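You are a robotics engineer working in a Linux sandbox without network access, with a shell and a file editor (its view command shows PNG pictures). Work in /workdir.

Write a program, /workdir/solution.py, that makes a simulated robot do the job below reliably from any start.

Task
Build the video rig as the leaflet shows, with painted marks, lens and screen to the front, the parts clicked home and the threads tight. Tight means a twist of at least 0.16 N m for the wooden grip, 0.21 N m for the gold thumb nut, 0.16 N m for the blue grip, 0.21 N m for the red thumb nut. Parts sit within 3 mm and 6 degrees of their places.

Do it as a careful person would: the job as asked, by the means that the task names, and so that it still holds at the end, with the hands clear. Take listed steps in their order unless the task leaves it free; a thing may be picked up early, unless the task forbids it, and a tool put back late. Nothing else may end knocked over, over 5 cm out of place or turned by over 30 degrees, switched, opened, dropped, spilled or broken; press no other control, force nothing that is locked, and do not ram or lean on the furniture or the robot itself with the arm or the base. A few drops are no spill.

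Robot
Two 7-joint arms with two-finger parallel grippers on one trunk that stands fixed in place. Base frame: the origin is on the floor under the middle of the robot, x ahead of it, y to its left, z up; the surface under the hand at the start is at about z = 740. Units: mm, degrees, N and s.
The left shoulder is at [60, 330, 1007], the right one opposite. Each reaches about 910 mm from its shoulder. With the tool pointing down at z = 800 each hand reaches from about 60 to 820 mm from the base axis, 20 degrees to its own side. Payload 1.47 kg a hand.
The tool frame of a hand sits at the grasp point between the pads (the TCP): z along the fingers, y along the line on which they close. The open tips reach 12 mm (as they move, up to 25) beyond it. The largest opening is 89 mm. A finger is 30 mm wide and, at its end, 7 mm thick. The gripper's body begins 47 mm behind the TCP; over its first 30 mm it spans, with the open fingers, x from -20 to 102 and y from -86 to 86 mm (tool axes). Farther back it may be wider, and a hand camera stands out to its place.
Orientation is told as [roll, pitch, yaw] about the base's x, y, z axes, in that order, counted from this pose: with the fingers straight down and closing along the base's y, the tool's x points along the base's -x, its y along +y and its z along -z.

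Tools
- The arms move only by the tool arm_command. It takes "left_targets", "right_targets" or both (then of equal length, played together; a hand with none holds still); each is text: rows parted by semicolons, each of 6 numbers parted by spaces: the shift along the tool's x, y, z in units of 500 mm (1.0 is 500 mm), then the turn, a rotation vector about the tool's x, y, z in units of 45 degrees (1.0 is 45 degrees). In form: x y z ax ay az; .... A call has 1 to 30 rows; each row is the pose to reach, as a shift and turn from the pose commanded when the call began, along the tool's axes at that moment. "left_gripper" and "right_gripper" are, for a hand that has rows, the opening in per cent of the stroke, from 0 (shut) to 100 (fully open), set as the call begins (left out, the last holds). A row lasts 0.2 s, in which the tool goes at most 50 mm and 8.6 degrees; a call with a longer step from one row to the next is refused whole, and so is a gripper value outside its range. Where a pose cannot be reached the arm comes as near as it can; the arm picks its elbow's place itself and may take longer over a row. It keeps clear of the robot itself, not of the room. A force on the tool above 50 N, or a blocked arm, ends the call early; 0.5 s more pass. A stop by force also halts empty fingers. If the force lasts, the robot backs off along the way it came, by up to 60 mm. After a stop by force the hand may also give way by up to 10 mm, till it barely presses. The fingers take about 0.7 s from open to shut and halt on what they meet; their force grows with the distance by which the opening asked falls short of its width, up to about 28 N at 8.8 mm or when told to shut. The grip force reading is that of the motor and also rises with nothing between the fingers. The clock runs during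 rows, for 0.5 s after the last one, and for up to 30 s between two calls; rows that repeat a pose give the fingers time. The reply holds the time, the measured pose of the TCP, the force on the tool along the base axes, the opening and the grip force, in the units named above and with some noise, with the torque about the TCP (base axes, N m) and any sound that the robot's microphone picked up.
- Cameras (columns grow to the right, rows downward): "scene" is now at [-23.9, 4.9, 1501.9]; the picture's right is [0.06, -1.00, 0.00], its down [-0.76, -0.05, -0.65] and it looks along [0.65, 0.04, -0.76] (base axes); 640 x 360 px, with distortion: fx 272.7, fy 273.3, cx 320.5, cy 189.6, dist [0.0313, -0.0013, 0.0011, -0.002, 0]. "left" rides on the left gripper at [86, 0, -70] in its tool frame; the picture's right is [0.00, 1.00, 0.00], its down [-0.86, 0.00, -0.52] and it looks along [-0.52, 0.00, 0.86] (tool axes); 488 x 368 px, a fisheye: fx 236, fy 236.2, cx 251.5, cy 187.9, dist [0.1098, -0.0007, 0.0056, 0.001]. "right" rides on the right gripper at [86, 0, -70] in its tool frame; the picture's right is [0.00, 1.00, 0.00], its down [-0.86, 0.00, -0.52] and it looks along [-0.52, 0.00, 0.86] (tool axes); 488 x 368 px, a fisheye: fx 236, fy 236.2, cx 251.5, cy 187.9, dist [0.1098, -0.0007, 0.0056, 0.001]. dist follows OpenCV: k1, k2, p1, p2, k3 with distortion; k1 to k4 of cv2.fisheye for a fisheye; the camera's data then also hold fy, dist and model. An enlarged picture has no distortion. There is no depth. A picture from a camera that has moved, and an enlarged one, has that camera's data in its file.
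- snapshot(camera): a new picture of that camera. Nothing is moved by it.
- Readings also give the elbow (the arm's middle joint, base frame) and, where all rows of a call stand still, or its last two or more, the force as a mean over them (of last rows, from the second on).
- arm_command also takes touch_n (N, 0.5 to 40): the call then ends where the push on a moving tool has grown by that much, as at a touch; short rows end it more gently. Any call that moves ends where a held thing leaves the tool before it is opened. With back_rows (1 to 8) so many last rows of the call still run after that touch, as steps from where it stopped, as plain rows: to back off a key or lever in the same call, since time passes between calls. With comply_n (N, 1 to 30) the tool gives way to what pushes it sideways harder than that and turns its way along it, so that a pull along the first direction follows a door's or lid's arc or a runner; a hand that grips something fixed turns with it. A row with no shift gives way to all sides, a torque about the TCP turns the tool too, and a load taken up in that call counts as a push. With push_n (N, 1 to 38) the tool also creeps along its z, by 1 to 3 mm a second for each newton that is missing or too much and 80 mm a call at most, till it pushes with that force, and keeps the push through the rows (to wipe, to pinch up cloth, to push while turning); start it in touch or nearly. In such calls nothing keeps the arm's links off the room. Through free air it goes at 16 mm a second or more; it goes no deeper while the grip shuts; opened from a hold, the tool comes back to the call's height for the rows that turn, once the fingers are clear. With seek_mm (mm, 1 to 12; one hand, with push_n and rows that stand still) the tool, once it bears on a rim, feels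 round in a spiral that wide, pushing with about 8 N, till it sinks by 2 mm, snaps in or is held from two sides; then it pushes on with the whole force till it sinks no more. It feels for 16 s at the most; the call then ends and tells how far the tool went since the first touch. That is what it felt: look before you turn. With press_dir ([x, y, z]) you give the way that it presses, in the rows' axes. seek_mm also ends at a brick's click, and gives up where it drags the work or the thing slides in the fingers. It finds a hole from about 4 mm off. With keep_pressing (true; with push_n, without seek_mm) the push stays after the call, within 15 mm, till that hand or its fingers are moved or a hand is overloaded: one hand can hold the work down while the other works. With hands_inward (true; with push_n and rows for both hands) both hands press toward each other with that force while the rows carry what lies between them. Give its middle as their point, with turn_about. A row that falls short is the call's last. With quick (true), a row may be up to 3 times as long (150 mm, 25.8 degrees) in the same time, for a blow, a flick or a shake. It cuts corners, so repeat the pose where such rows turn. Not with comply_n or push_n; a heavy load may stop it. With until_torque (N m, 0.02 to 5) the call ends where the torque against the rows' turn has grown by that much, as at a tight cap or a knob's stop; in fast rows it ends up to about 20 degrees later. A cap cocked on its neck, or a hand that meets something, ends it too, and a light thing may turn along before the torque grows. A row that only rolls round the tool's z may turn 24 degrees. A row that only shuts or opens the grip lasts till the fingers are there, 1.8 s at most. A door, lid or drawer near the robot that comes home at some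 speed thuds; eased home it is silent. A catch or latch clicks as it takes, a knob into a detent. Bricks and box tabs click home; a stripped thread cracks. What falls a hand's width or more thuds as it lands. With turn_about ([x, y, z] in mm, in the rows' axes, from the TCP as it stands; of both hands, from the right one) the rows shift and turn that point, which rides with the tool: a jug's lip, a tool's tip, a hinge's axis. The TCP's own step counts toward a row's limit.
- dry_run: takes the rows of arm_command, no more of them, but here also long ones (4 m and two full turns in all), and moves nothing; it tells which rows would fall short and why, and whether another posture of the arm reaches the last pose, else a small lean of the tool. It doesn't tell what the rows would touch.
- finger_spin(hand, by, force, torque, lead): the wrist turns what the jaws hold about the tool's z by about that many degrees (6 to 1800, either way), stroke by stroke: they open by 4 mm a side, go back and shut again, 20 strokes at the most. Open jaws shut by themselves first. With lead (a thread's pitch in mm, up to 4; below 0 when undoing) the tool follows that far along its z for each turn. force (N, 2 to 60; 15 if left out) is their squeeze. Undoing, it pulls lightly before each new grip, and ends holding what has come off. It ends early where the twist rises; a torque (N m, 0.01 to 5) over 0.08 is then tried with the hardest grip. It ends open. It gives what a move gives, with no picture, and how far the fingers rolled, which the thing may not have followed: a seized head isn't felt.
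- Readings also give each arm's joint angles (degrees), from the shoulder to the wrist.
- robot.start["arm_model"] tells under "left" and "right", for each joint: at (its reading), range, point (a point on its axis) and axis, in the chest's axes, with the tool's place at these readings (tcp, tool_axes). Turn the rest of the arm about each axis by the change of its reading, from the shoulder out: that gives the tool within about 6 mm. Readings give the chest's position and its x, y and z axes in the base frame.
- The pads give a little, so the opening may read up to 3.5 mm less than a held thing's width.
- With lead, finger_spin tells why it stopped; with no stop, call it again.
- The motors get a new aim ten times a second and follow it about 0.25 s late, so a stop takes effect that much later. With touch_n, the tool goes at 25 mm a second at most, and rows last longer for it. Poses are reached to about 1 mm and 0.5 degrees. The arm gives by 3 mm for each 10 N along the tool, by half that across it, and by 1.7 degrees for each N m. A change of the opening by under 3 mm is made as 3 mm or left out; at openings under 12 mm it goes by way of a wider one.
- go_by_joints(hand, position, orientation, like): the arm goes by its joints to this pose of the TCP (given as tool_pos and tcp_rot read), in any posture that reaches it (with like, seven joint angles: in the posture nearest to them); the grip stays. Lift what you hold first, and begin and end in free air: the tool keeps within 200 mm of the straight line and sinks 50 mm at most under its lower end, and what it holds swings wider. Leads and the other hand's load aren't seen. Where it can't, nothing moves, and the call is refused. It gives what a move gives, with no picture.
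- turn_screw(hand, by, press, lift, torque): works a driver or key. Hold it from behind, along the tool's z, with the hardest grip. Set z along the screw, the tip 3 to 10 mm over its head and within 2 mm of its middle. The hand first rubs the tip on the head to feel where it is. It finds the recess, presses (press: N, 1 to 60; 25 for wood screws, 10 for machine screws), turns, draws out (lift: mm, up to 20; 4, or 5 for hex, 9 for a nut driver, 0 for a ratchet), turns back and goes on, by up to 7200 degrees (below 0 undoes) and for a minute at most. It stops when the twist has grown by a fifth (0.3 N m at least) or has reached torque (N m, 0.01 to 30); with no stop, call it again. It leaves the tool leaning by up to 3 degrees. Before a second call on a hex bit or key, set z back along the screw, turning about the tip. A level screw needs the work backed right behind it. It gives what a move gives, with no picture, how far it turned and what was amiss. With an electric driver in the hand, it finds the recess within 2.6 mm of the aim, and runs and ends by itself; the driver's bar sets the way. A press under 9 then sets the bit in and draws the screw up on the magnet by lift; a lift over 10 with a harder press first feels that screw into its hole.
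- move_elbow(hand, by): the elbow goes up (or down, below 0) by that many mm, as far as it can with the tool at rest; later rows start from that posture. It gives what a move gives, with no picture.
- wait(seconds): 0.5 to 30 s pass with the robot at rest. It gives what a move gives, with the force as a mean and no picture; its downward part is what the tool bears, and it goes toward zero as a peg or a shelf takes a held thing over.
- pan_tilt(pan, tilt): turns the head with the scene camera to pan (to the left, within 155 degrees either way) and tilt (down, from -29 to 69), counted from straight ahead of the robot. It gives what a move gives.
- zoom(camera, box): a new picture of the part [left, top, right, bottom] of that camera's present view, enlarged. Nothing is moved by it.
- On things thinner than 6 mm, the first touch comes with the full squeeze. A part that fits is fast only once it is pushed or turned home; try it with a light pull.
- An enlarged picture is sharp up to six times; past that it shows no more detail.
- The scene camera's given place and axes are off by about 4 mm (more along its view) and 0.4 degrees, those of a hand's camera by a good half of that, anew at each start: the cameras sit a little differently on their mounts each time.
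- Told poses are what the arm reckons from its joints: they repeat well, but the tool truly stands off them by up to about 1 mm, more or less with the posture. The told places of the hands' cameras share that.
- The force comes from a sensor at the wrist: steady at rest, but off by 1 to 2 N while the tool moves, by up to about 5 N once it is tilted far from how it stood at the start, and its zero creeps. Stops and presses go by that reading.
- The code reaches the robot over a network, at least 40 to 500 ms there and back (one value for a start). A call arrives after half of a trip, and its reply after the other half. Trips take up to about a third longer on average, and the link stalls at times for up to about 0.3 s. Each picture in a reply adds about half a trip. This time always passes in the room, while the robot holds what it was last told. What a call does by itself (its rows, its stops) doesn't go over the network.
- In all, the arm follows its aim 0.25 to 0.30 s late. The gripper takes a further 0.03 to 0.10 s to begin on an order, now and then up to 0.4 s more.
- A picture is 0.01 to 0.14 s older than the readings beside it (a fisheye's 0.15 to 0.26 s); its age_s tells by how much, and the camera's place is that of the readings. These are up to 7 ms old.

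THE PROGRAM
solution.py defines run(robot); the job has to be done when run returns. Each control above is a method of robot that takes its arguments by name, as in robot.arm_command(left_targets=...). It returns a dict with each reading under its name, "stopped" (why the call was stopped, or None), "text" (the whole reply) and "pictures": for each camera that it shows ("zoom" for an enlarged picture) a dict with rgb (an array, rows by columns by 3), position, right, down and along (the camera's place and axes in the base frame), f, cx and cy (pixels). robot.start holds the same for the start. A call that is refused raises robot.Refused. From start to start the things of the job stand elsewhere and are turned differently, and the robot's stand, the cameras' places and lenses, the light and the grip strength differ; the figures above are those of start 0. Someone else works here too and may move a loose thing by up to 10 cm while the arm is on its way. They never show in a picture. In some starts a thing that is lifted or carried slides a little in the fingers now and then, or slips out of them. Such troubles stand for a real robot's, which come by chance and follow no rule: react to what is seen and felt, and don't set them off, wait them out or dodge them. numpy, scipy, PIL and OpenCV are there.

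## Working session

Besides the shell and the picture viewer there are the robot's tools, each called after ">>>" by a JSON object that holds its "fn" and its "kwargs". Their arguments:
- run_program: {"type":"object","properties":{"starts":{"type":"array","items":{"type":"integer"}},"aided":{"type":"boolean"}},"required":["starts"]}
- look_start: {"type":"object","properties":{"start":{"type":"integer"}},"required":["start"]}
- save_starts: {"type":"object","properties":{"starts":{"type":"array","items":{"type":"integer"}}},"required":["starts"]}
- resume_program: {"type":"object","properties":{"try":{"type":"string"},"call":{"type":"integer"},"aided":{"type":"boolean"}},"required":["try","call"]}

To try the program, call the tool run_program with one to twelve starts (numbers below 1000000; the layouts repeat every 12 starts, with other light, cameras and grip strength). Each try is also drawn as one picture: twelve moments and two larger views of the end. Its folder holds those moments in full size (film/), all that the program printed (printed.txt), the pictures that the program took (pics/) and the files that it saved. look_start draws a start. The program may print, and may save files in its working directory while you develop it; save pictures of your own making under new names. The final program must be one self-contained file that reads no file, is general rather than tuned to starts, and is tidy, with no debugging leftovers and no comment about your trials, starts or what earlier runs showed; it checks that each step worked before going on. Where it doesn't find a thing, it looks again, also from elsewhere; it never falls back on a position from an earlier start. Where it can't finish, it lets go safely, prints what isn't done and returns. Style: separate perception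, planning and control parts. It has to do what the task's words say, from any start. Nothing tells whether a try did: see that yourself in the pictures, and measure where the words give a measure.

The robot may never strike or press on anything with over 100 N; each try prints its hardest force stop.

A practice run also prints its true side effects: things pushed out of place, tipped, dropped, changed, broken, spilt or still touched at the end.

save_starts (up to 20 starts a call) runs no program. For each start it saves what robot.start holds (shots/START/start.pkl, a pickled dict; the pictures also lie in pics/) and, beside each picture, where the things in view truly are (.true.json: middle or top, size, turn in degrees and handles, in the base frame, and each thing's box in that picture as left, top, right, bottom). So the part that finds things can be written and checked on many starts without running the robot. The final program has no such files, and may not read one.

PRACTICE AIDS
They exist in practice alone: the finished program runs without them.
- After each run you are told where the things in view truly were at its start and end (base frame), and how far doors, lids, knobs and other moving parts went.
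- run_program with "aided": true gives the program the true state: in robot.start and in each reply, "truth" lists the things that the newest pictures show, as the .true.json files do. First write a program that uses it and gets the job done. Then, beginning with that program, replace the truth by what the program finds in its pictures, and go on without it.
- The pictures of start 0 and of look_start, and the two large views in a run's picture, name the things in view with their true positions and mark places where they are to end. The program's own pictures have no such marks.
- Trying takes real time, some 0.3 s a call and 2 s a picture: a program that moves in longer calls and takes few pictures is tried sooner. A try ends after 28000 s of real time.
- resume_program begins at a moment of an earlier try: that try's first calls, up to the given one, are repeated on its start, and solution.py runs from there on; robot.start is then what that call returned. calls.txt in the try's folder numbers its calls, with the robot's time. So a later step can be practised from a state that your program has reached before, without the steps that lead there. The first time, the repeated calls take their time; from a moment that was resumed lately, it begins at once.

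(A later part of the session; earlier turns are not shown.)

```bash
cd /workdir && sed -n 330,640p src/h_job.py
```

```text
            self.put_down()
        else:
            hands.let_go()

    def move_aside(self, part, depth=0):
        """Puts a part down somewhere free; tells whether that is done, or only room was made for it."""
        try:
            transfer = self.pick_up(part, aside=True)
        except Blocked:
            return self.make_room(part, depth)
        self.put_down(transfer.target)
        return True

    def make_room(self, part, depth=0):
        """Moves away a neighbour that keeps the fingers from a part, or else draws the part into the open."""
        scene = self.scene
        for other in neighbours(scene.loose[part], scene) if depth < 2 else ():
            with suppress(Blocked):
                self.move_aside(other.part, depth + 1)
                return False
        if depth > 0:
            raise Blocked("no grasp is free")
        hand, tool, shift = plan_drag(scene.loose[part], scene)
        self.hands.travel(hand, backed(tool, 40), 0)
        self.hands.drag(hand, tool, shift)
        scene.loose[part] = Thing(part, shifted(scene.loose[part].pose, shift))
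        self.look_again(hand, part)
        return False

    def clear_away(self, bar_too, *but):
        """Moves the parts that lie where the rig will need the room."""
        for part in list(self.scene.loose):
            if part not in {*but, *self.fast} and in_the_way(self.scene.loose[part].skin, self.scene, bar_too).any():
                self.persist(partial(self.move_aside, part), 8)

    # ---- Moving the base plate

    def draw_plate_near(self):
        """Takes the base plate by its front frame and slides it to the site."""
        arms, hands, scene = self.arms, self.hands, self.scene
        plate, width = scene.rig[PLATE], 60.4
        if np.less(gap(plate.pose, scene.site), (10, 3)).all():
            return True
        hand = "left" if plate.pose[1, 3] > 0 else "right"
        grasp = upright_tool((FRONT_X, 0, 12 + fingertip(width + 10)), 90 * SIDE[hand])
        hands.travel(hand, backed(plate.pose @ grasp, STANDOFF), width + 10)
        self.find_rig(self.pictures(hand, plate.middle, 130))
        arms.move(hand, backed(plate.pose @ grasp, 7), 20)
        arms.move(hand, backed(plate.pose @ grasp, -4), 1.2, touch_n=3)
        arms.move(hand, backed(arms.tool(hand), fingertip(width) - fingertip(width + 10) + 1.6))
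        arms.stay(hand, 1, width - 10)
        if abs(arms.opening(hand) - width) < 4:
            held = inv(arms.tool(hand)) @ plate.pose
            arms.move(hand, scene.site @ inv(held), 6, touch_n=25)
            scene.move_rig(arms.tool(hand) @ held)
        arms.stay(hand, 1, width + 10)
        hands.withdraw(hand, STANDOFF)
        self.find_rig(self.pictures(hand, plate.middle, 130))
        return np.less(gap(plate.pose, scene.site), (10, 3)).all()

    def push_plate_back(self):
        """Slides the rig back to where the base plate lay; tells whether it is there."""
        hands, plate = self.hands, self.scene.rig[PLATE]
        if np.less(gap(plate.pose, self.home), (2.5, 1.2)).all():
            return True
        for hand in HANDS:
            hands.park(hand)
        for hand in HANDS:
            hands.go(hand, shifted(plate.pose @ pushing_pose(hand), -16 * plate.pose[:3, 0]), 0)
        for goal in (self.home @ pose(-6 * X), self.home):
            self.find_rig([self.eyes.close_up(camera, plate.middle, 150) for camera in ("scene",) + HANDS])
            hands.push_plate(goal)
        for hand in HANDS:
            hands.withdraw(hand, STANDOFF)
        self.find_rig([self.eyes.close_up(camera, plate.middle, 150) for camera in ("scene",) + HANDS])
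        return np.less(gap(plate.pose, self.home), (25, 10)).all()

    # ---- Building

    def aim(self):
        """From above its seat: lines the held part up by eye; returns the seat."""
        hands, scene, grip = self.hands, self.scene, self.hands.grip
        part = grip.load.part
        parent, hover = PARTS[part.parent], pose((part.entry + HOVER) * Z)
        for _ in range(4):
            mouth = apply(scene.seat(part), (part.entry + 0.35 * part.shape.high[2]) * Z)
            guess, views = self.look_in_hand(mouth, part.shape.radius + 32)
            pictures = [view.picture for view in views]
            T, certainty = facing(guess.things[0], views, scene.things())
            if part.turns == 1 and certainty >= self.marks.get(part, MARK_UNKNOWN) - 1 and certainty and gap(T, guess.pose)[1] > 90:
                self.marks.pop(part, None)
                raise Trouble("its mark does not face the front")
            if guess.support < 0.4 or part.joint == "thread" and not on_tool_axis(grip):
                raise Trouble("it is not in the hand as it should be")
            self.find_rig(pictures, guess.things)
            seats = fit_pair(guess, scene.rig[parent], pictures, scene.things(parent)) @ part.spins
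            seat = seats[gap(seats, guess.pose)[1].argmin()]
            grip.load.pose = inv(self.arms.tool(grip.hand)) @ guess.pose
            off, turn = gap(guess.pose, seat @ hover)
            if off < 2.5 and turn < 2:
                return seat
            tool = seat @ hover @ inv(grip.load.pose)
            if turn > 25 or not reaches(grip.hand, tool, 2, 160) or scene.obstacles().room(grip.hand, tool, grip.grasp.width) < 1:
                break
            self.arms.follow(grip.hand, np.array([*line(self.arms.tool(grip.hand), tool, 10), tool]))
            hands.check_grip()
        raise Trouble("it cannot be lined up in this grasp")

    def put_in(self, target):
        """Puts the held part into its seat and lets go; tells whether it is built in."""
        hands, scene, grip = self.hands, self.scene, self.hands.grip
        part, hand, clicks = grip.load.part, grip.hand, self.arms.clicks
        above = shifted(target, np.outer(part.entry + HOVER + np.array([10, 17, 24]), Z)) @ inv(grip.load.pose)
        hands.travel(hand, above[np.sum(reaches(hand, above[1:], 4))])
        for offsets in SEARCHES:
            seat = self.aim()
            rise = letting_go(scene.obstacles(), hand, seat @ inv(grip.load.pose), grip.grasp.width, part, -0.3)[1]
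            if rise is None:
                raise Trouble("the fingers have no room at the seat")
            if hands.insert(seat, rise, offsets):
                break
        else:
            raise Trouble("it does not go in")
        if part.joint == "thread":
            fast = hands.screw_on(TORQUE_MARGIN * part.tight)
        else:
            fast = self.arms.clicks > clicks
            hands.let_go()
        if fast:
            self.fast.add(part)
        hands.withdraw(hand)
        return self.secure(part, hand)

    def look_at_seat(self, hand, part):
        """Sees how a part sits that was left at its seat; returns that seat."""
        scene, thing = self.scene, self.scene.loose[part]
        place, radius = apply(scene.seat(part), (part.entry + part.shape.high[2]) / 2 * Z), part.shape.radius + 30
        pictures = self.pictures(hand, place, radius) if hand else self.look_round(place, radius, 2)
        self.find_rig(pictures)
        guess = fit_at_seat(thing, scene.seat(part), self.views(pictures, part), scene.things(part))
        if guess is None and hand:
            return self.look_at_seat(None, part)
        if guess is None:
            self.fast.discard(part)
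            scene.lost[part] = scene.loose.pop(part)
            raise Trouble("it is not in its seat")
        parent = PARTS[part.parent]
        seat = fit_pair(guess, scene.rig[parent], pictures, scene.things(part, parent))
        scene.loose[part] = guess.things[0]
        return seat

    def sits_well(self, part, seat):
        return np.less(misfit(self.scene.loose[part], seat), (3, 3, 5.5) if part in self.fast else (2.5, 2.2, 4.5)).all()

    def secure(self, part, hand=None):
        """Checks a part that is in its seat, and drives it home if need be; tells whether it is built in."""
        scene, felt_home, put_there = self.scene, False, hand is not None
        for attempt in range(3):
            seat = self.look_at_seat(hand, part)
            if hand and not self.sits_well(part, seat) and (part in self.fast or not in_mouth(scene.loose[part], seat)):
                seat = self.look_at_seat(None, part)
            well, inside = self.sits_well(part, seat), in_mouth(scene.loose[part], seat)
            if (well or inside and felt_home) and (part in self.fast or part.joint == "slide" and (put_there or felt_home)):
                scene.rig[part] = Thing(part, scene.seat(part))
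                del scene.loose[part]
                return True
            if attempt == 2 or not inside:
                break
            if part.joint == "thread":
                hand = self.tighten(part)
            else:
                hand, height = self.press(part, seat, hand)
                felt_home = abs(height) < 2
                if height < -4.5:
                    scene.lost[part] = scene.loose.pop(part)
                    raise Trouble("it is not in its seat")
        self.fast.discard(part)
        self.pull_out.add(part)
        return False

    def press(self, part, seat, hand):
        """Presses a part home with shut fingertips; returns the hand that did it, and how far above its seat it felt the part."""
        scene, thing, clicks = self.scene, self.scene.loose[part], self.arms.clicks
        hand, tool = plan_press(Thing(part, seat), scene.obstacles(part), [hand, OTHER[hand]] if hand else list(HANDS))
        self.hands.travel(hand, shifted(tool, (max(misfit(thing, seat)[1], 0) + 9) * Z), 0)
        height = self.hands.press_home(hand, tool, (7, 15, 23, 30, 36) if part.joint == "click" else (7,))
        if self.arms.clicks > clicks:
            self.fast.add(part)
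        return hand, height

    def tighten(self, part):
        """Takes a part that stands on its thread and screws it tight; returns the hand that did it."""
        transfer = Regrasps(self.scene.loose[part], self.scene).search(0)
        if transfer is None:
            raise Trouble("no grasp is free")
        hand, grasp = transfer.hand, transfer.grasp
        self.hands.travel(hand, backed(transfer.source @ grasp.pose, STANDOFF), grasp.width + transfer.spread)
        self.hands.grasp(hand, Thing(part, transfer.source), grasp)
        if self.hands.screw_on(TORQUE_MARGIN * part.tight):
            self.fast.add(part)
        self.hands.withdraw(hand)
        return hand

    def advance(self, part):
        """Takes a part one transfer further; tells whether it is built in."""
        scene = self.scene
        if part not in scene.loose:
            self.search(part)
        seated = in_mouth(scene.loose[part], scene.seat(part))
        if seated and part not in self.pull_out:
            return self.secure(part)
        self.pull_out.discard(part)
        try:
            transfer = self.pick_up(part, aside=not self.make_out_mark(part))
        except Blocked:
            return self.make_room(part)
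        except Caught:
            if seated and part.joint == "click":
                self.fast.add(part)
            raise
        try:
            if transfer.onward:
                self.hand_over(transfer.onward)
                transfer = transfer.onward
            return self.put_in(transfer.target) if transfer.final else self.put_down(transfer.target)
        except Trouble as trouble:
            if not isinstance(trouble, Slipped):
                self.shunned.append((transfer.hand, transfer.target @ transfer.grasp.pose))
            raise

    def build_in(self, part):
        if part is BAR:
            self.clear_away(True, part)
        self.shunned.clear()
        self.persist(partial(self.advance, part), 24)

    def audit(self):
        """Looks the rig over from three sides; parts that are no longer in it are taken for lost."""
        scene = self.scene
        pictures = self.look_round(apply(scene.rig[PLATE].pose, (20, 0, 110)), 210, 2)
        self.find_rig(pictures)
        views = [Evidence(picture) for picture in pictures]
        for part in KIT[::-1]:
            alike, area = colour_areas(scene.rig[part], views, scene.things(part))
            if alike < 0.25 * area - 20 and all(PARTS[other.parent] is not part for other in KIT if other in scene.rig):
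                scene.lost[part] = scene.rig.pop(part)
                self.fast.discard(part)

    def build(self):
        """Builds in, in the leaflet's order, whatever is not in the rig."""
        self.clear_away(False)
        self.persist(self.draw_plate_near, 4)
        for _ in range(2):
            for part in KIT:
                if part not in self.scene.rig:
                    self.build_in(part)
            with suppress(Trouble):
                self.audit()
            if len(self.scene.rig) > len(KIT):
                break

    def finish(self):
        """Empties the hands, slides the rig back and takes the hands away; tells whether the rig is back."""
        with suppress(Trouble):
            self.recover(None)
            if self.hands.grip:
                self.hands.let_go()
        try:
            self.persist(self.push_plate_back, 3)
            return True
        except Trouble:
            return False
        finally:
            for hand in HANDS:
                with suppress(Trouble):
                    self.hands.park(hand)


def survey(arms, eyes):
    for _ in range(2):
        with suppress(Trouble):
            return Survey(arms, eyes).first_look()
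    return None


def run(robot):
    arms = Arms(robot)
    eyes = Eyes(arms)
    scene = survey(arms, eyes)
    if scene is None:
        print("Nothing is built: the base plate was not found.")
        return
    builder = Builder(arms, eyes, scene)
    try:
        builder.build()
    except Trouble as trouble:
        print(f"Gave up: {trouble}.")
    if not builder.finish():
        print("Not done: the base plate is not back in its place.")
    missing = [part.name for part in KIT if part not in scene.rig]
    print(f"Not done: {', '.join(missing)}." if missing else "The rig is built.")
```

```bash
cd /workdir && sed -n 95,140p runs/027_start20/log.txt | cut -c1-220; grep -n "def fingertip" -A8 src/*.py; grep -n "skim" src/*.py
```

```text
114    l r9  (409.8 287.9 776.0) (-0.1 0.0 90.3) F (0.0 0.1 0.2)  w 24.0
115    l r9  (408.4 287.9 772.6) (-0.1 0.0 90.3) F (0.1 0.2 0.2)  w 24.0
116    l r1 touch_n=3 (409.8 287.9 767.4) (-0.2 0.0 90.2) F (0.3 0.5 0.3)  w 24.0
116 EXP 8 10 0 held 20.0 w 24.0 F 25.7
117    l r1 gripper=39.1 (408.7 288.0 766.3) (-0.1 0.0 90.2) F (0.2 0.3 0.3)  w 34.4
118    l r5  (409.0 288.0 827.3) (-0.3 0.0 90.2) F (0.2 0.2 0.2)  w 34.7
120  recheck memory (408.7 286.3 740.8) up(1.00 0.00 -0.00) yaw 90  moved(0.5) v7/7
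120  facing (1.0 -1.0) 2
122    l r2 gripper=39.1 (409.2 288.2 824.8) (0.3 -0.1 89.7) F (0.2 0.4 0.2)  w 34.7
123    l r1  (408.1 287.8 803.2) (-0.1 0.0 90.3) F (0.3 0.4 0.2)  w 34.7
124    l r7 touch_n=4 (409.2 287.5 771.1) (-0.1 -0.1 90.3) F (0.1 0.3 0.2)  w 34.7
125    l r11 touch_n=2 (408.8 288.0 765.3) (0.2 0.3 89.7) F (0.0 0.4 0.5)  w 34.7 touch9
126    l r4 push_n=8 (409.2 287.9 765.1) (0.1 0.1 89.8) F (-1.6 0.6 7.6) T0.02 0.04 0.03 w 34.7
127    l r1 gripper=24.5 (409.5 287.8 765.5) (-0.1 0.0 89.8) F (-2.0 0.8 10.4)  w 24.0
128    l r1  (408.5 287.7 768.6) (0.1 0.0 89.8) F (0.3 0.2 0.2)  w 24.0
129    l r18  (409.8 287.6 776.0) (0.1 0.0 89.8) F (0.2 0.4 0.2)  w 24.0
130    l r9  (409.9 288.7 772.2) (0.1 0.0 89.8) F (0.3 0.4 0.2)  w 24.0
131    l r9  (409.4 287.8 775.6) (-0.4 0.0 89.8) F (0.3 0.3 0.2)  w 24.0
132    l r8  (409.1 287.8 772.1) (-0.4 0.0 89.8) F (0.3 0.4 0.3)  w 24.0
133    l r9  (409.3 287.6 775.4) (0.1 0.0 89.8) F (0.1 0.6 0.1)  w 24.0
134    l r8  (409.4 287.7 773.3) (0.1 0.0 89.8) F (0.1 0.3 0.4)  w 24.0
135    l r6  (409.5 287.7 775.3) (0.1 0.0 89.8) F (0.1 0.2 0.0)  w 24.0
136    l r8  (410.2 287.6 772.1) (-0.4 0.0 89.8) F (0.2 0.3 0.0)  w 24.0
137    l r1 touch_n=3 (409.3 287.7 767.0) (-0.4 0.0 89.8) F (0.0 0.2 0.1)  w 24.0
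137 EXP 8 2 0 held 20.0 w 24.0 F 15.9
138    l r1 gripper=39.1 (409.4 287.7 767.0) (0.1 0.0 89.8) F (0.0 0.2 0.2)  w 34.4
139    l r5  (408.7 287.9 827.3) (0.0 0.0 89.8) F (0.0 0.4 0.0)  w 34.4
141  recheck memory (409.8 286.1 740.7) up(1.00 0.00 0.00) yaw 90  moved(1.2) v7/7
141  facing (1.0 -1.0) 2
143    l r2 gripper=39.1 (409.6 287.9 825.0) (0.1 0.0 89.8) F (0.3 0.4 0.2)  w 34.4
144    l r1  (409.6 288.2 803.2) (0.1 0.4 89.8) F (-0.3 0.7 0.4)  w 34.4
145    l r7 touch_n=4 (410.7 287.3 771.2) (-0.1 0.0 89.9) F (0.2 0.4 0.2)  w 34.4
146    l r11 touch_n=2 (410.2 288.2 765.1) (-0.1 0.0 89.9) F (0.0 0.5 0.7)  w 34.4 touch9
147    l r4 push_n=8 (410.7 288.2 765.0) (-0.1 0.0 89.9) F (-3.0 1.0 8.4) T-0.07 0.09 0.02 w 34.7
148    l r1 gripper=26.1 (411.5 288.1 765.7) (-0.2 0.0 89.9) F (-1.2 0.7 7.7)  w 24.0
149    l r1  (410.4 287.9 768.9) (-0.3 0.0 89.9) F (0.1 0.4 0.2)  w 22.1 stopped in row 1 (left hand): the held thing left the tool; the commanded pose is now the measured one
150    l r18  (411.2 288.0 775.5) (-0.3 0.0 89.9) F (0.1 0.4 0.3)  w 22.7
151    l r2 touch_n=3 (411.6 287.7 768.1) (-0.3 0.0 89.9) F (0.1 0.7 1.0)  w 22.7 touch2
151 EXP 8 0.6 0 held 0 w 24.0 F 26.7
152    l r1 gripper=39.1 (411.5 287.7 768.1) (-0.3 0.0 89.9) F (0.1 0.4 0.3)  w 34.7
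153    l r5  (410.7 287.8 828.4) (-0.3 0.0 89.8) F (0.0 0.3 -0.1)  w 34.7
155  recheck memory (409.9 285.9 740.7) up(1.00 0.00 0.00) yaw 87  moved(0.2) v7/7
155  facing (1.0 -1.0) 2
157    l r2 gripper=39.1 (410.8 287.8 824.4) (0.3 0.0 87.5) F (-0.1 0.5 0.3)  w 34.7
158    l r1  (409.7 287.5 803.7) (-0.1 0.0 87.0) F (0.1 0.4 0.0)  w 34.7
159    l r7 touch_n=4 (409.5 287.4 770.7) (0.0 0.0 87.4) F (0.2 0.2 0.6)  w 34.7
src/c_robot.py:45:def fingertip(opening):
src/c_robot.py-46-    """How far the fingertips reach beyond the tool's origin."""
src/c_robot.py-47-    return 25.3 - 55 * (1 - np.sqrt(1 - ((np.minimum(opening, STROKE) / 2 - 9) / 55) ** 2))
src/c_robot.py-48-
src/c_robot.py-49-
src/c_robot.py-50-def finger_boxes(opening):
src/c_robot.py-51-    """The fingers and the palm as boxes (low and high corner) in the half y > 0 of the tool's frame."""
src/c_robot.py-52-    tip, half, knee = fingertip(opening), opening / 2, 51 + 0.42 * opening
src/c_robot.py-53-    return np.array([[(-15, half, tip - 40), (15, half + 6.5, tip)],
src/f_planning.py:230:GRASP = np.dtype([("pose", float, (4, 4)), ("width", float), ("cost", float), ("centre", float, 3), ("skim", bool)])
src/f_planning.py:281:def skimming_grasps(part):
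src/f_planning.py:294:    """Records of: the tool's pose in the part's frame, the width, a cost, the contact's middle, and if it skims the ground."""
src/f_planning.py:295:    found = list(skimming_grasps(part))
src/f_planning.py:304:    return np.where(grasps.skim, -2.0, 1.2)
src/f_planning.py:538:    return np.array([(spin @ grasp.pose, grasp.width, grasp.cost, apply(spin, grasp.centre), grasp.skim)], GRASP).view(np.recarray)[0]
src/g_control.py:257:        arms.move(hand, backed(tool, 6 if grasp.skim else 1), 5, touch_n=4)
src/g_control.py:258:        if grasp.skim and gap(arms.tool(hand), tool)[0] < 8:
src/g_control.py:265:        if gap(arms.tool(hand), tool)[0] > 0.9 and not grasp.skim:
```

```bash
cd /workdir && sed -n 1,400p src/f_planning.py
```

```text
# ======================================================================================================
# Planning: what is known, and how much room there is
# ======================================================================================================

class Blocked(Trouble):
    """No grasp of a part is free."""


@dataclass
class Scene:
    ground: Ground
    rig: dict                   # the things built in so far, by part; the base plate comes first
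    loose: dict                 # the parts that lie about, as far as their places are known
    fixtures: list
    clutter: np.ndarray         # points on stands and unknown things
    site: np.ndarray            # the base plate's pose for the build
    lost: dict = field(default_factory=dict)    # the parts that have gone astray, as they were last known

    def things(self, *but):
        return [t for t in [*self.rig.values(), *self.loose.values(), *self.fixtures] if t.part not in but]

    def seat(self, part):
        return self.rig[PARTS[part.parent]].pose @ pose(part.seat)

    def move_rig(self, T):
        """Takes the base plate to the place and heading of this pose, and what is on it with it."""
        plate = self.rig[PLATE].pose
        motion = pose((*T[:2, 3], plate[2, 3]), rot(rotvec(T[:3, :3]) * Z)) @ np.linalg.inv(plate)
        for thing in self.rig.values():
            thing.pose = motion @ thing.pose

    def floor(self, level):
        """The ground with the rig on it, as far as that is under this level."""
        points = np.vstack([thing.skin for thing in self.rig.values()])
        return Relief(self.ground, points[points[:, 2] < max(level, self.site[2, 3] + 20)])

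    def obstacles(self, *but, extra=()):
        return Obstacles(self.ground, [self.clutter, *(thing.skin for thing in self.things(*but)), *extra])

    def ahead(self, part=None):
        """The scene as it will be when it is this part's turn, or at the end."""
        later = Scene(self.ground, {t.part: Thing(t.part, t.pose) for t in self.rig.values()}, dict(self.loose),
                      self.fixtures, self.clutter, self.site)
        later.move_rig(self.site)
        for earlier in itertools.takewhile(lambda other: other is not part, KIT):
            later.rig.setdefault(earlier, Thing(earlier, later.seat(earlier)))
            later.loose.pop(earlier, None)
        return later


@lru_cache(None)
def swept_boxes(width, spread):
    """Middles and half sizes of the boxes that the hand fills while it opens this much from this width."""
    narrow, wide = hand_boxes(width), hand_boxes(min(width + spread, STROKE))
    low, high = np.minimum(narrow[:, 0], wide[:, 0]), np.maximum(narrow[:, 1], wide[:, 1])
    extra = np.where(np.arange(len(low)) < 2, 0.0, np.where(np.arange(len(low)) < 7, 1.5, 5.0))[:, None]
    return ((low + high) / 2).astype(np.float32), ((high - low) / 2 + extra).astype(np.float32)


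def lowest(ups, width, spread):
    """The height of the hand's lowest point, from the third rows of tool poses."""
    middles, halves = swept_boxes(width, spread)
    up = np.stack([ups[..., 0], -np.abs(ups[..., 1]), ups[..., 2]], -1)
    return ups[..., 3] + (up @ middles.T - np.abs(up) @ halves.T).min(-1)


def box_gaps(local, middles, halves):
    """The least distance, axis by axis, from points in the tool's frame to the hand's mirrored boxes."""
    x, y, z = local.T[:, :, None]
    return np.maximum(np.maximum(np.abs(x - middles[:, 0]) - halves[:, 0], np.abs(np.abs(y) - middles[:, 1]) - halves[:, 1]),
                      np.abs(z - middles[:, 2]) - halves[:, 2]).min(initial=99.0)


@lru_cache(None)
def hand_points(opening):
    """Points all through the hand, in the tool's frame."""
    points = np.vstack([list(itertools.product(*(np.linspace(a, b, int((b - a) / 12) + 2) for a, b in box.T)))
                        for box in hand_boxes(opening)])
    return np.vstack([points, points * [1, -1, 1]]).astype(np.float32)


class Obstacles:
    """The ground, and points on everything that stands on it."""

    def __init__(self, ground, clouds):
        points = np.vstack(clouds)
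        keys = np.floor(points / 2.5).astype(np.int64) @ [1 << 40, 1 << 20, 1]
        self.ground, self.points = ground, points[np.unique(keys, return_index=True)[1]].astype(np.float32)

    def near(self, place, radius=420.0):
        other = copy.copy(self)
        other.points = self.points[np.linalg.norm(self.points[:, :2] - place[:2], axis=1) < radius]
        return other

    def headroom(self, tool, width, spread):
        """How far the hand is above the ground."""
        middles, halves = swept_boxes(width, spread)
        points = corners(np.stack([middles - halves, middles + halves], 1)).reshape(-1, 3)
        points = apply(tool, np.vstack([points, points * [1, -1, 1]]))
        return (points[:, 2] - self.ground.height(points)).min()

    def room(self, hand, tool, width, spread=0.0):
        """How far the hand and the forearm are from the things (up to 25 mm)."""
        local = (self.points - tool[:3, 3].astype(np.float32)) @ tool[:3, :3].astype(np.float32)
        local = local[(local[:, 2] < 50) & (np.abs(local[:, 1]) < 115) & (np.abs(local[:, 0] - 27) < 115)]
        room = min(25.0, box_gaps(local, *swept_boxes(width, spread)))
        wrist = posture(hand, tool)[2]
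        high = self.points[self.points[:, 2] > wrist[2] - 90] - wrist
        along = unit(shoulder(hand) + 150 * Z - wrist)
        aside = high - np.outer(np.maximum(high @ along, 0), along)
        return min(room, np.linalg.norm(aside, axis=1).min(initial=99.0) - 62)

    def room_for(self, part, T):
        """How far the box round a part is from the things."""
        shape = part.shape
        local = apply(inv(T), self.near(T[:3, 3], 2 * shape.radius + 60).points)
        return (np.abs(local - shape.middle) - (shape.high - shape.low) / 2).max(1).min(initial=99.0)


# ======================================================================================================
# Planning: paths
# ======================================================================================================

def line(A, B, step=40.0, turn=7.5):
    """Poses on the straight way from A (left out) to B."""
    distance, degrees = gap(A, B)
    count = int(max(1, np.ceil(distance / step), np.ceil(degrees / turn)))
    return between(A, B, np.arange(1, count + 1) / count)


def backed(T, by):
    return T @ pose(-by * Z)


def swing(hand, A, B):
    """The same, turning the way round that the wrist can go; None if the arm cannot follow."""
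    tilts = [np.cross(-Z, T[:3, 2]) for T in (A, B)]
    tilts = [unit(tilt) * lean(T) for tilt, T in zip(tilts, (A, B))]
    first, last = (rotvec(rot(-tilt) @ T[:3, :3] @ DOWN)[2] for tilt, T in zip(tilts, (A, B)))
    for yaw in sorted(last - first + np.array([-360, 0, 360]), key=abs)[:2]:
        count = int(max(gap(A, B)[0] / 40, (abs(yaw) + np.linalg.norm(tilts[1] - tilts[0])) / 8)) + 1
        share = np.arange(1, count + 1)[:, None] / count
        poses = pose(A[:3, 3] + share * (B[:3, 3] - A[:3, 3]),
                     rot(tilts[0] + share * (tilts[1] - tilts[0])) @ rot((first + share * yaw) * Z) @ DOWN)
        rolls = posture(hand, np.vstack([A[None], poses]))[1]
        if reaches(hand, poses, 0, 180).all() and np.abs(np.diff(rolls)).max() < 90:
            return poses
    return None


def raised(hand, T, level):
    """The pose at this height, drawn toward the shoulder as far as the arm's length demands."""
    T = shifted(T, max(0.0, level - T[2, 3]) * Z)
    for _ in range(4):
        T = shifted(T, unit((shoulder(hand) - T[:3, 3]) * [1, 1, 0]) * max(0.0, 6 - posture(hand, T)[0]))
    return T


def arch(hand, start, end, obstacles, opening, load):
    """The lowest clear way up, across and down, as tool poses, or None; load is a thing in the tool's frame."""
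    def room(T):
        free = min(obstacles.room(hand, T, opening), obstacles.headroom(T, opening, 0.0))
        if load is None:
            return free
        held = T @ load.pose
        return min(free, obstacles.room_for(load.part, held), obstacles.ground.clearance(load.part, held) + 5)

    least = [min(room(T), 4.0) - 1.5 for T in (start, end)]
    for level in np.arange(min(start[2, 3], end[2, 3]), max(1180, start[2, 3] + 1, end[2, 3] + 1), 20):
        up, over = raised(hand, start, level), raised(hand, end, level)
        across = swing(hand, up, over)
        if across is None or any(room(T) < 16 for T in [*across[::-1], up]):
            continue
        halfway = [between(A, B, [0.5])[0] for A, B in zip([up, *across], across)]
        rise, drop = line(start, up, 15), line(over, end, 15)
        if all(room(T) > margin for poses, margin in ((halfway, 14), (rise, least[0]), (drop, least[1])) for T in poses):
            rise = [*line(start, up), up] if gap(start, up)[0] > 1 else []
            drop = [over, *line(over, end, 30)] if gap(over, end)[0] > 1 else []
            return np.array([*rise, *across, *drop])
    return None


def route(hand, start, end, obstacles, opening, load=None):
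    """The same, if need be by way of a pose high in front of the robot."""
    aloft = upright_tool((500, 170 * SIDE[hand], 1100), 180 - 20 * SIDE[hand])
    for stops in [start, end], [start, aloft, end]:
        legs = [arch(hand, A, B, obstacles, opening, load) for A, B in zip(stops, stops[1:])]
        if all(leg is not None for leg in legs):
            return np.vstack(legs)
    raise Trouble("there is no clear way for the hand")


def viewpoints(hand, target, distance, obstacles, elevations=(50, 65, 80, 89)):
    """Tool poses from which the hand's camera sees a point from this far, past the fingers."""
    azimuth, elevation, spin = np.array(list(itertools.product(range(0, 360, 20), elevations, range(0, 360, 30)))).T
    R = rot(np.outer(azimuth, Z)) @ rot(np.outer(elevation - 90, Y)) @ DOWN @ rot(np.outer(spin, Z))
    tools = pose(target - distance * R[:, :, 2], R @ rot(-12 * X)) @ inv(HAND_CAMERA)
    nearby = obstacles.near(target, distance + 350)
    return np.array([T for T in tools[reaches(hand, tools, 25, 140) & (lean(tools) < 45)]
                     if nearby.headroom(T, STROKE, 0.0) > 22 and nearby.room(hand, T, STROKE) > 22]).reshape(-1, 4, 4)


def plan_view(place, normal, scene, part):
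    """A hand, and a pose from which its camera sees a place on a face of a part; None if there is none."""
    options = []
    for hand in HANDS if normal[2] > -0.3 else ():
        for tool in viewpoints(hand, place, 190, scene.obstacles(), (35, 50, 70)):
            eye = (tool @ HAND_CAMERA)[:3, 3]
            options.append((angle(eye - place, normal) + np.linalg.norm(place - shoulder(hand)) / 15, hand, tool, eye))
    for _, hand, tool, eye in sorted(options, key=lambda option: option[0]):
        if angle(eye - place, normal) < 62 and unhidden((place + 2 * normal)[None], eye, scene.things(part))[0]:
            return hand, tool
    return None


def varied(tools, count, bias=0.0):
    """A few of the poses that differ as much as they can; the first is the most upright one, given a bias for each."""
    chosen = [tools[np.argmin(lean(tools) + bias)]] if len(tools) else []
    while 0 < len(chosen) < min(count, len(tools)):
        chosen.append(tools[np.argmax(np.min([gap(tools, T)[1] + angle(tools[:, :3, 2], T[:3, 2]) for T in chosen], 0))])
    return chosen


# ======================================================================================================
# Planning: grasps and regrasps
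# ======================================================================================================

GRASP = np.dtype([("pose", float, (4, 4)), ("width", float), ("cost", float), ("centre", float, 3), ("skim", bool)])
STANDOFF, LIFT, HOVER = 60.0, 28.0, 8.0
REGRASP_COST, HANDOVER_COST = 2.5, 6.0
THIN = 6.0


def pinches(part):
    """Pairs of opposite faces with room for a finger on each: the axis, the width, and points midway between them."""
    shape = part.shape
    for axis in (0, 2) if part.turns >= 4 else (0, 1, 2):
        closing, counts = np.eye(3)[axis], (shape.high - shape.low) // 3
        scales = [[0.0] if i == axis else shape.middle[i] + 1.5 * np.arange(-counts[i], counts[i] + 1) for i in range(3)]
        cells = np.array(list(itertools.product(*scales)))
        faces = {1: [], -1: []}
        for outward, found in faces.items():
            levels = {round((outward * v[:, axis]).max(), 2) for v, _ in shape.pieces[:shape.solids]}
            for level in sorted(a * outward for a in levels if not any(0 < b - a < 0.7 for b in levels)):
                filled = [shape.distance(cells + (level + step * outward) * closing) < 0 for step in (-part.give, 0.5, 4, 8, 12)]
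                if (axis, level) not in part.tender:
                    found.append((level, filled[0] & ~np.any(filled[1:], 0)))
        for (low, near), (high, far) in itertools.product(faces[-1], faces[1]):
            if 1.5 < high - low < 80 and np.sum(near & far) > 24:
                yield closing, round(float(high - low), 1), cells[near & far] + (low + high) / 2 * closing


def grasps_from(part, R, width, cells):
    """Firm grasps on a pair of faces with the tool turned so: for each depth the best and the outermost ones."""
    mass, weight = part.bulk
    local, skin = cells @ R, (part.shape.skin @ R).astype(np.float32)
    middles, halves = swept_boxes(width + 1, 6.0)
    sides = part.shape.middle @ R[:, 0] + np.clip(part.shape.radius / 7, 4, 7) * np.arange(-9, 10)
    for depth in (6, 9, 13, 19, 28):
        found = []
        for side in sides:
            band = local[np.abs(local[:, 0] - side) < 14]
            tip = band[:, 2].min(initial=np.inf) + depth
            contact = band[band[:, 2] < tip - 1]
            if len(contact) < 12 or tip > band[:, 2].max() + 4:
                continue
            centre, twist = contact.mean(0), 36 * np.sqrt(contact.var(0).sum())
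            strain = weight * np.linalg.norm((centre - mass @ R)[::2]) / twist
            cost = 3 * strain + 110 / twist + 1.5 / (tip - centre[2]) + 6 / len(contact) + ((centre[0] - side) / 12) ** 2
            origin = np.float32([side, centre[1], tip - fingertip(width)])
            if strain < 0.5 and cost < 2.6 and box_gaps(skin - origin, middles, halves + np.float32([2, 0, 2])) > 0:
                found.append((pose(R @ origin, R), width, cost, R @ centre, False))
        if found:
            costs = np.array([grasp[2] for grasp in found])
            good = np.nonzero(costs < costs.min() + 0.6)[0]
            yield from (found[i] for i in sorted({good[0], costs.argmin(), good[-1]}))


def skimming_grasps(part):
    """Grasps by the edges of a thin part that lies flat, with the fingertips on the ground."""
    size, mass = part.shape.high - part.shape.low, part.bulk[0]
    places = [(Y, z * Z) for z in np.linspace(-3, 0.45 * size[2], 4)] + [(Z, part.shape.middle)]
    for ahead, (closing, centre) in itertools.product((X, -X), places) if size[0] < THIN else ():
        width = round(size @ closing, 1)
        if width < 78:
            origin = centre + (size[0] / 2 - 0.3 - fingertip(width)) * ahead
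            yield pose(origin, np.c_[np.cross(closing, ahead), closing, ahead]), width, 3 + np.linalg.norm(centre - mass) / 10, centre, True


@lru_cache(None)
def grasps_of(part):
    """Records of: the tool's pose in the part's frame, the width, a cost, the contact's middle, and if it skims the ground."""
    found = list(skimming_grasps(part))
    for (closing, width, cells), turn in itertools.product(pinches(part), range(0, 360, 15)):
        ahead = rot(turn * closing) @ np.roll(closing, 1)
        found += grasps_from(part, np.c_[np.cross(closing, ahead), closing, ahead], width, cells)
    found += [(T @ pose(R=rot(180 * Z)), *rest) for T, *rest in found]
    return np.array(found, GRASP).view(np.recarray)


def least_headroom(grasps):
    return np.where(grasps.skim, -2.0, 1.2)


def posture_costs(hand, tools, easy_lean=45.0):
    slack, roll, _ = posture(hand, tools)
    return np.where(reaches(hand, tools), (lean(tools) / easy_lean) ** 2.5 + 4 / np.maximum(slack, 4) + 0.4 * (roll / 150) ** 4, np.inf)


def hold_costs(part, T, grasps, floor, rise=LIFT, easy_lean=45.0):
    """For each spin of a part in this pose, each hand and each grasp: what the posture costs; inf if it is impossible."""
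    poses = T @ part.spins
    costs = np.full((len(poses), 2, len(grasps)), np.inf, np.float32)
    ups = poses[:, 2] @ grasps.pose.transpose(2, 1, 0)
    usable = ups[2] < -0.48
    for width in np.unique(grasps.width):
        own = grasps.width == width
        usable[:, own] &= lowest(np.moveaxis(ups[..., own], 0, -1), width, 6.0) > floor + least_headroom(grasps[own])
    spin, index = np.nonzero(usable)
    tools = poses[spin] @ grasps.pose[index]
    for h, hand in enumerate(HANDS):
        cost = grasps.cost[index] / 2 + posture_costs(hand, tools, easy_lean)
        costs[spin, h, index] = np.where(reaches(hand, shifted(tools, rise * Z), 4), cost, np.inf)
    return costs


def table_cost(obstacles, hand, tool, grasp, spread):
    """What the lack of room costs at a pose for picking up or putting down."""
    if obstacles.headroom(tool, grasp.width, spread) < least_headroom(grasp) or not reaches(hand, backed(tool, STANDOFF), 2, 158):
        return np.inf
    room = min(obstacles.room(hand, T, grasp.width, spread) for T in (tool, backed(tool, 25)))
    return 2 / room if room > 1 else np.inf


def release_spread(width):
    return max(6.0, 12.5 - width)


def letting_go(obstacles, hand, tool, width, part, margin):
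    """The cost, and the height over its seat, at which the hand had best let go of a part that is safely in."""
    options = []
    for rise in (0, 2, 5, 9, 14, 20):
        if rise <= max(0, part.entry - 12):
            room = obstacles.room(hand, shifted(tool, rise * Z), width, release_spread(width))
            if room > margin:
                options.append((rise / 8 + 2 / max(room, 0.3), rise))
            if room > 5:
                break
    return min(options, default=(np.inf, None))


def seat_cost(obstacles, hand, tool, grasp, part):
    return letting_go(obstacles, hand, tool, grasp.width, part, 1.2)[0] + np.linalg.norm(grasp.centre[:2]) / 60


def seat_costs(part, seat, grasps):
    """Like hold_costs, for putting the part into its seat; a thread needs the tool on its axis, with room to turn."""
    costs = hold_costs(part, seat, grasps, 0.0, part.entry + HOVER + 12, 28.0)
    if part.joint == "thread":
        along_axis = (lean(grasps.pose) < 1) & (np.linalg.norm(grasps.pose[:, :2, 3], axis=1) < 1) & (grasps.width > 26)
        for h, hand in enumerate(HANDS):
            roll = posture(hand, (seat @ part.spins)[:, None] @ grasps.pose)[1]
            costs[:, h][~along_axis | (np.abs(roll - 105) > 20)] = np.inf
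    return costs


def in_the_way(points, scene, bar_too, margin=0.0):
    """Which points lie where the base plate slides or the hands work round the rig."""
    x, y, _ = np.moveaxis(apply(inv(scene.site), points), -1, 0)
    y = np.abs(y) - margin
    return (x > -140 - margin) & (y < 128) | bar_too & (np.abs(x - STUD_X) < 62 + margin) & (y < 215)


def rests(part, scene, wanted, faces=None):
    """Poses in which a part could be put down on free, even ground, clear of the rig, near the wanted places."""
    ground, shape = scene.ground, part.shape
    faces = faces or [down for down, topple in part.faces if topple > 10 or part.turns == ROUND]
    taken = cKDTree(scene.obstacles(part).points[::3, :2])
    grid = np.array(list(itertools.product(range(320, 740, 15), range(-540, 600, 15), [0.0])))
    half = min(np.sort(shape.high - shape.low)[1] / 2 + 6, 45)
    free = taken.query(grid[:, :2], distance_upper_bound=120)[0].clip(0, 120)
    usable = (free > half + 16) & (np.abs(ground.inside_mat(grid)) > half) & ~in_the_way(grid, scene, True, half)
    yaws = [np.arange(0, 360 / part.turns if abs(down[2]) > 0.99 else 360, 30) for down in faces]
    R = np.vstack([rot(np.outer(yaw, Z)) @ rot(aligning(down, -Z)) for yaw, down in zip(yaws, faces)])
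    found = {}
    for place in wanted:
        remoteness = np.linalg.norm(grid[:, :2] - place[:2], axis=1) - 3 * free
        for spot in np.nonzero(usable)[0][np.argsort(remoteness[usable])][:400:3]:
            poses = ground.settled(part, pose(grid[spot] - R @ shape.middle, R))
            points = apply(poses, feet(part))
            inside = ground.inside_mat(points)
            good = ((inside.min(1) > 4) | (inside.max(1) < -4)) & (points[..., 0].min(1) > 285)
            good &= ~in_the_way(points, scene, True).any(1)
            good[good] = np.isinf(taken.query(points[good][..., :2], distance_upper_bound=20)[0]).all(1)
            if good.any():
                found[spot] = poses[good]
                break
    return [T for poses in found.values() for T in poses]
```

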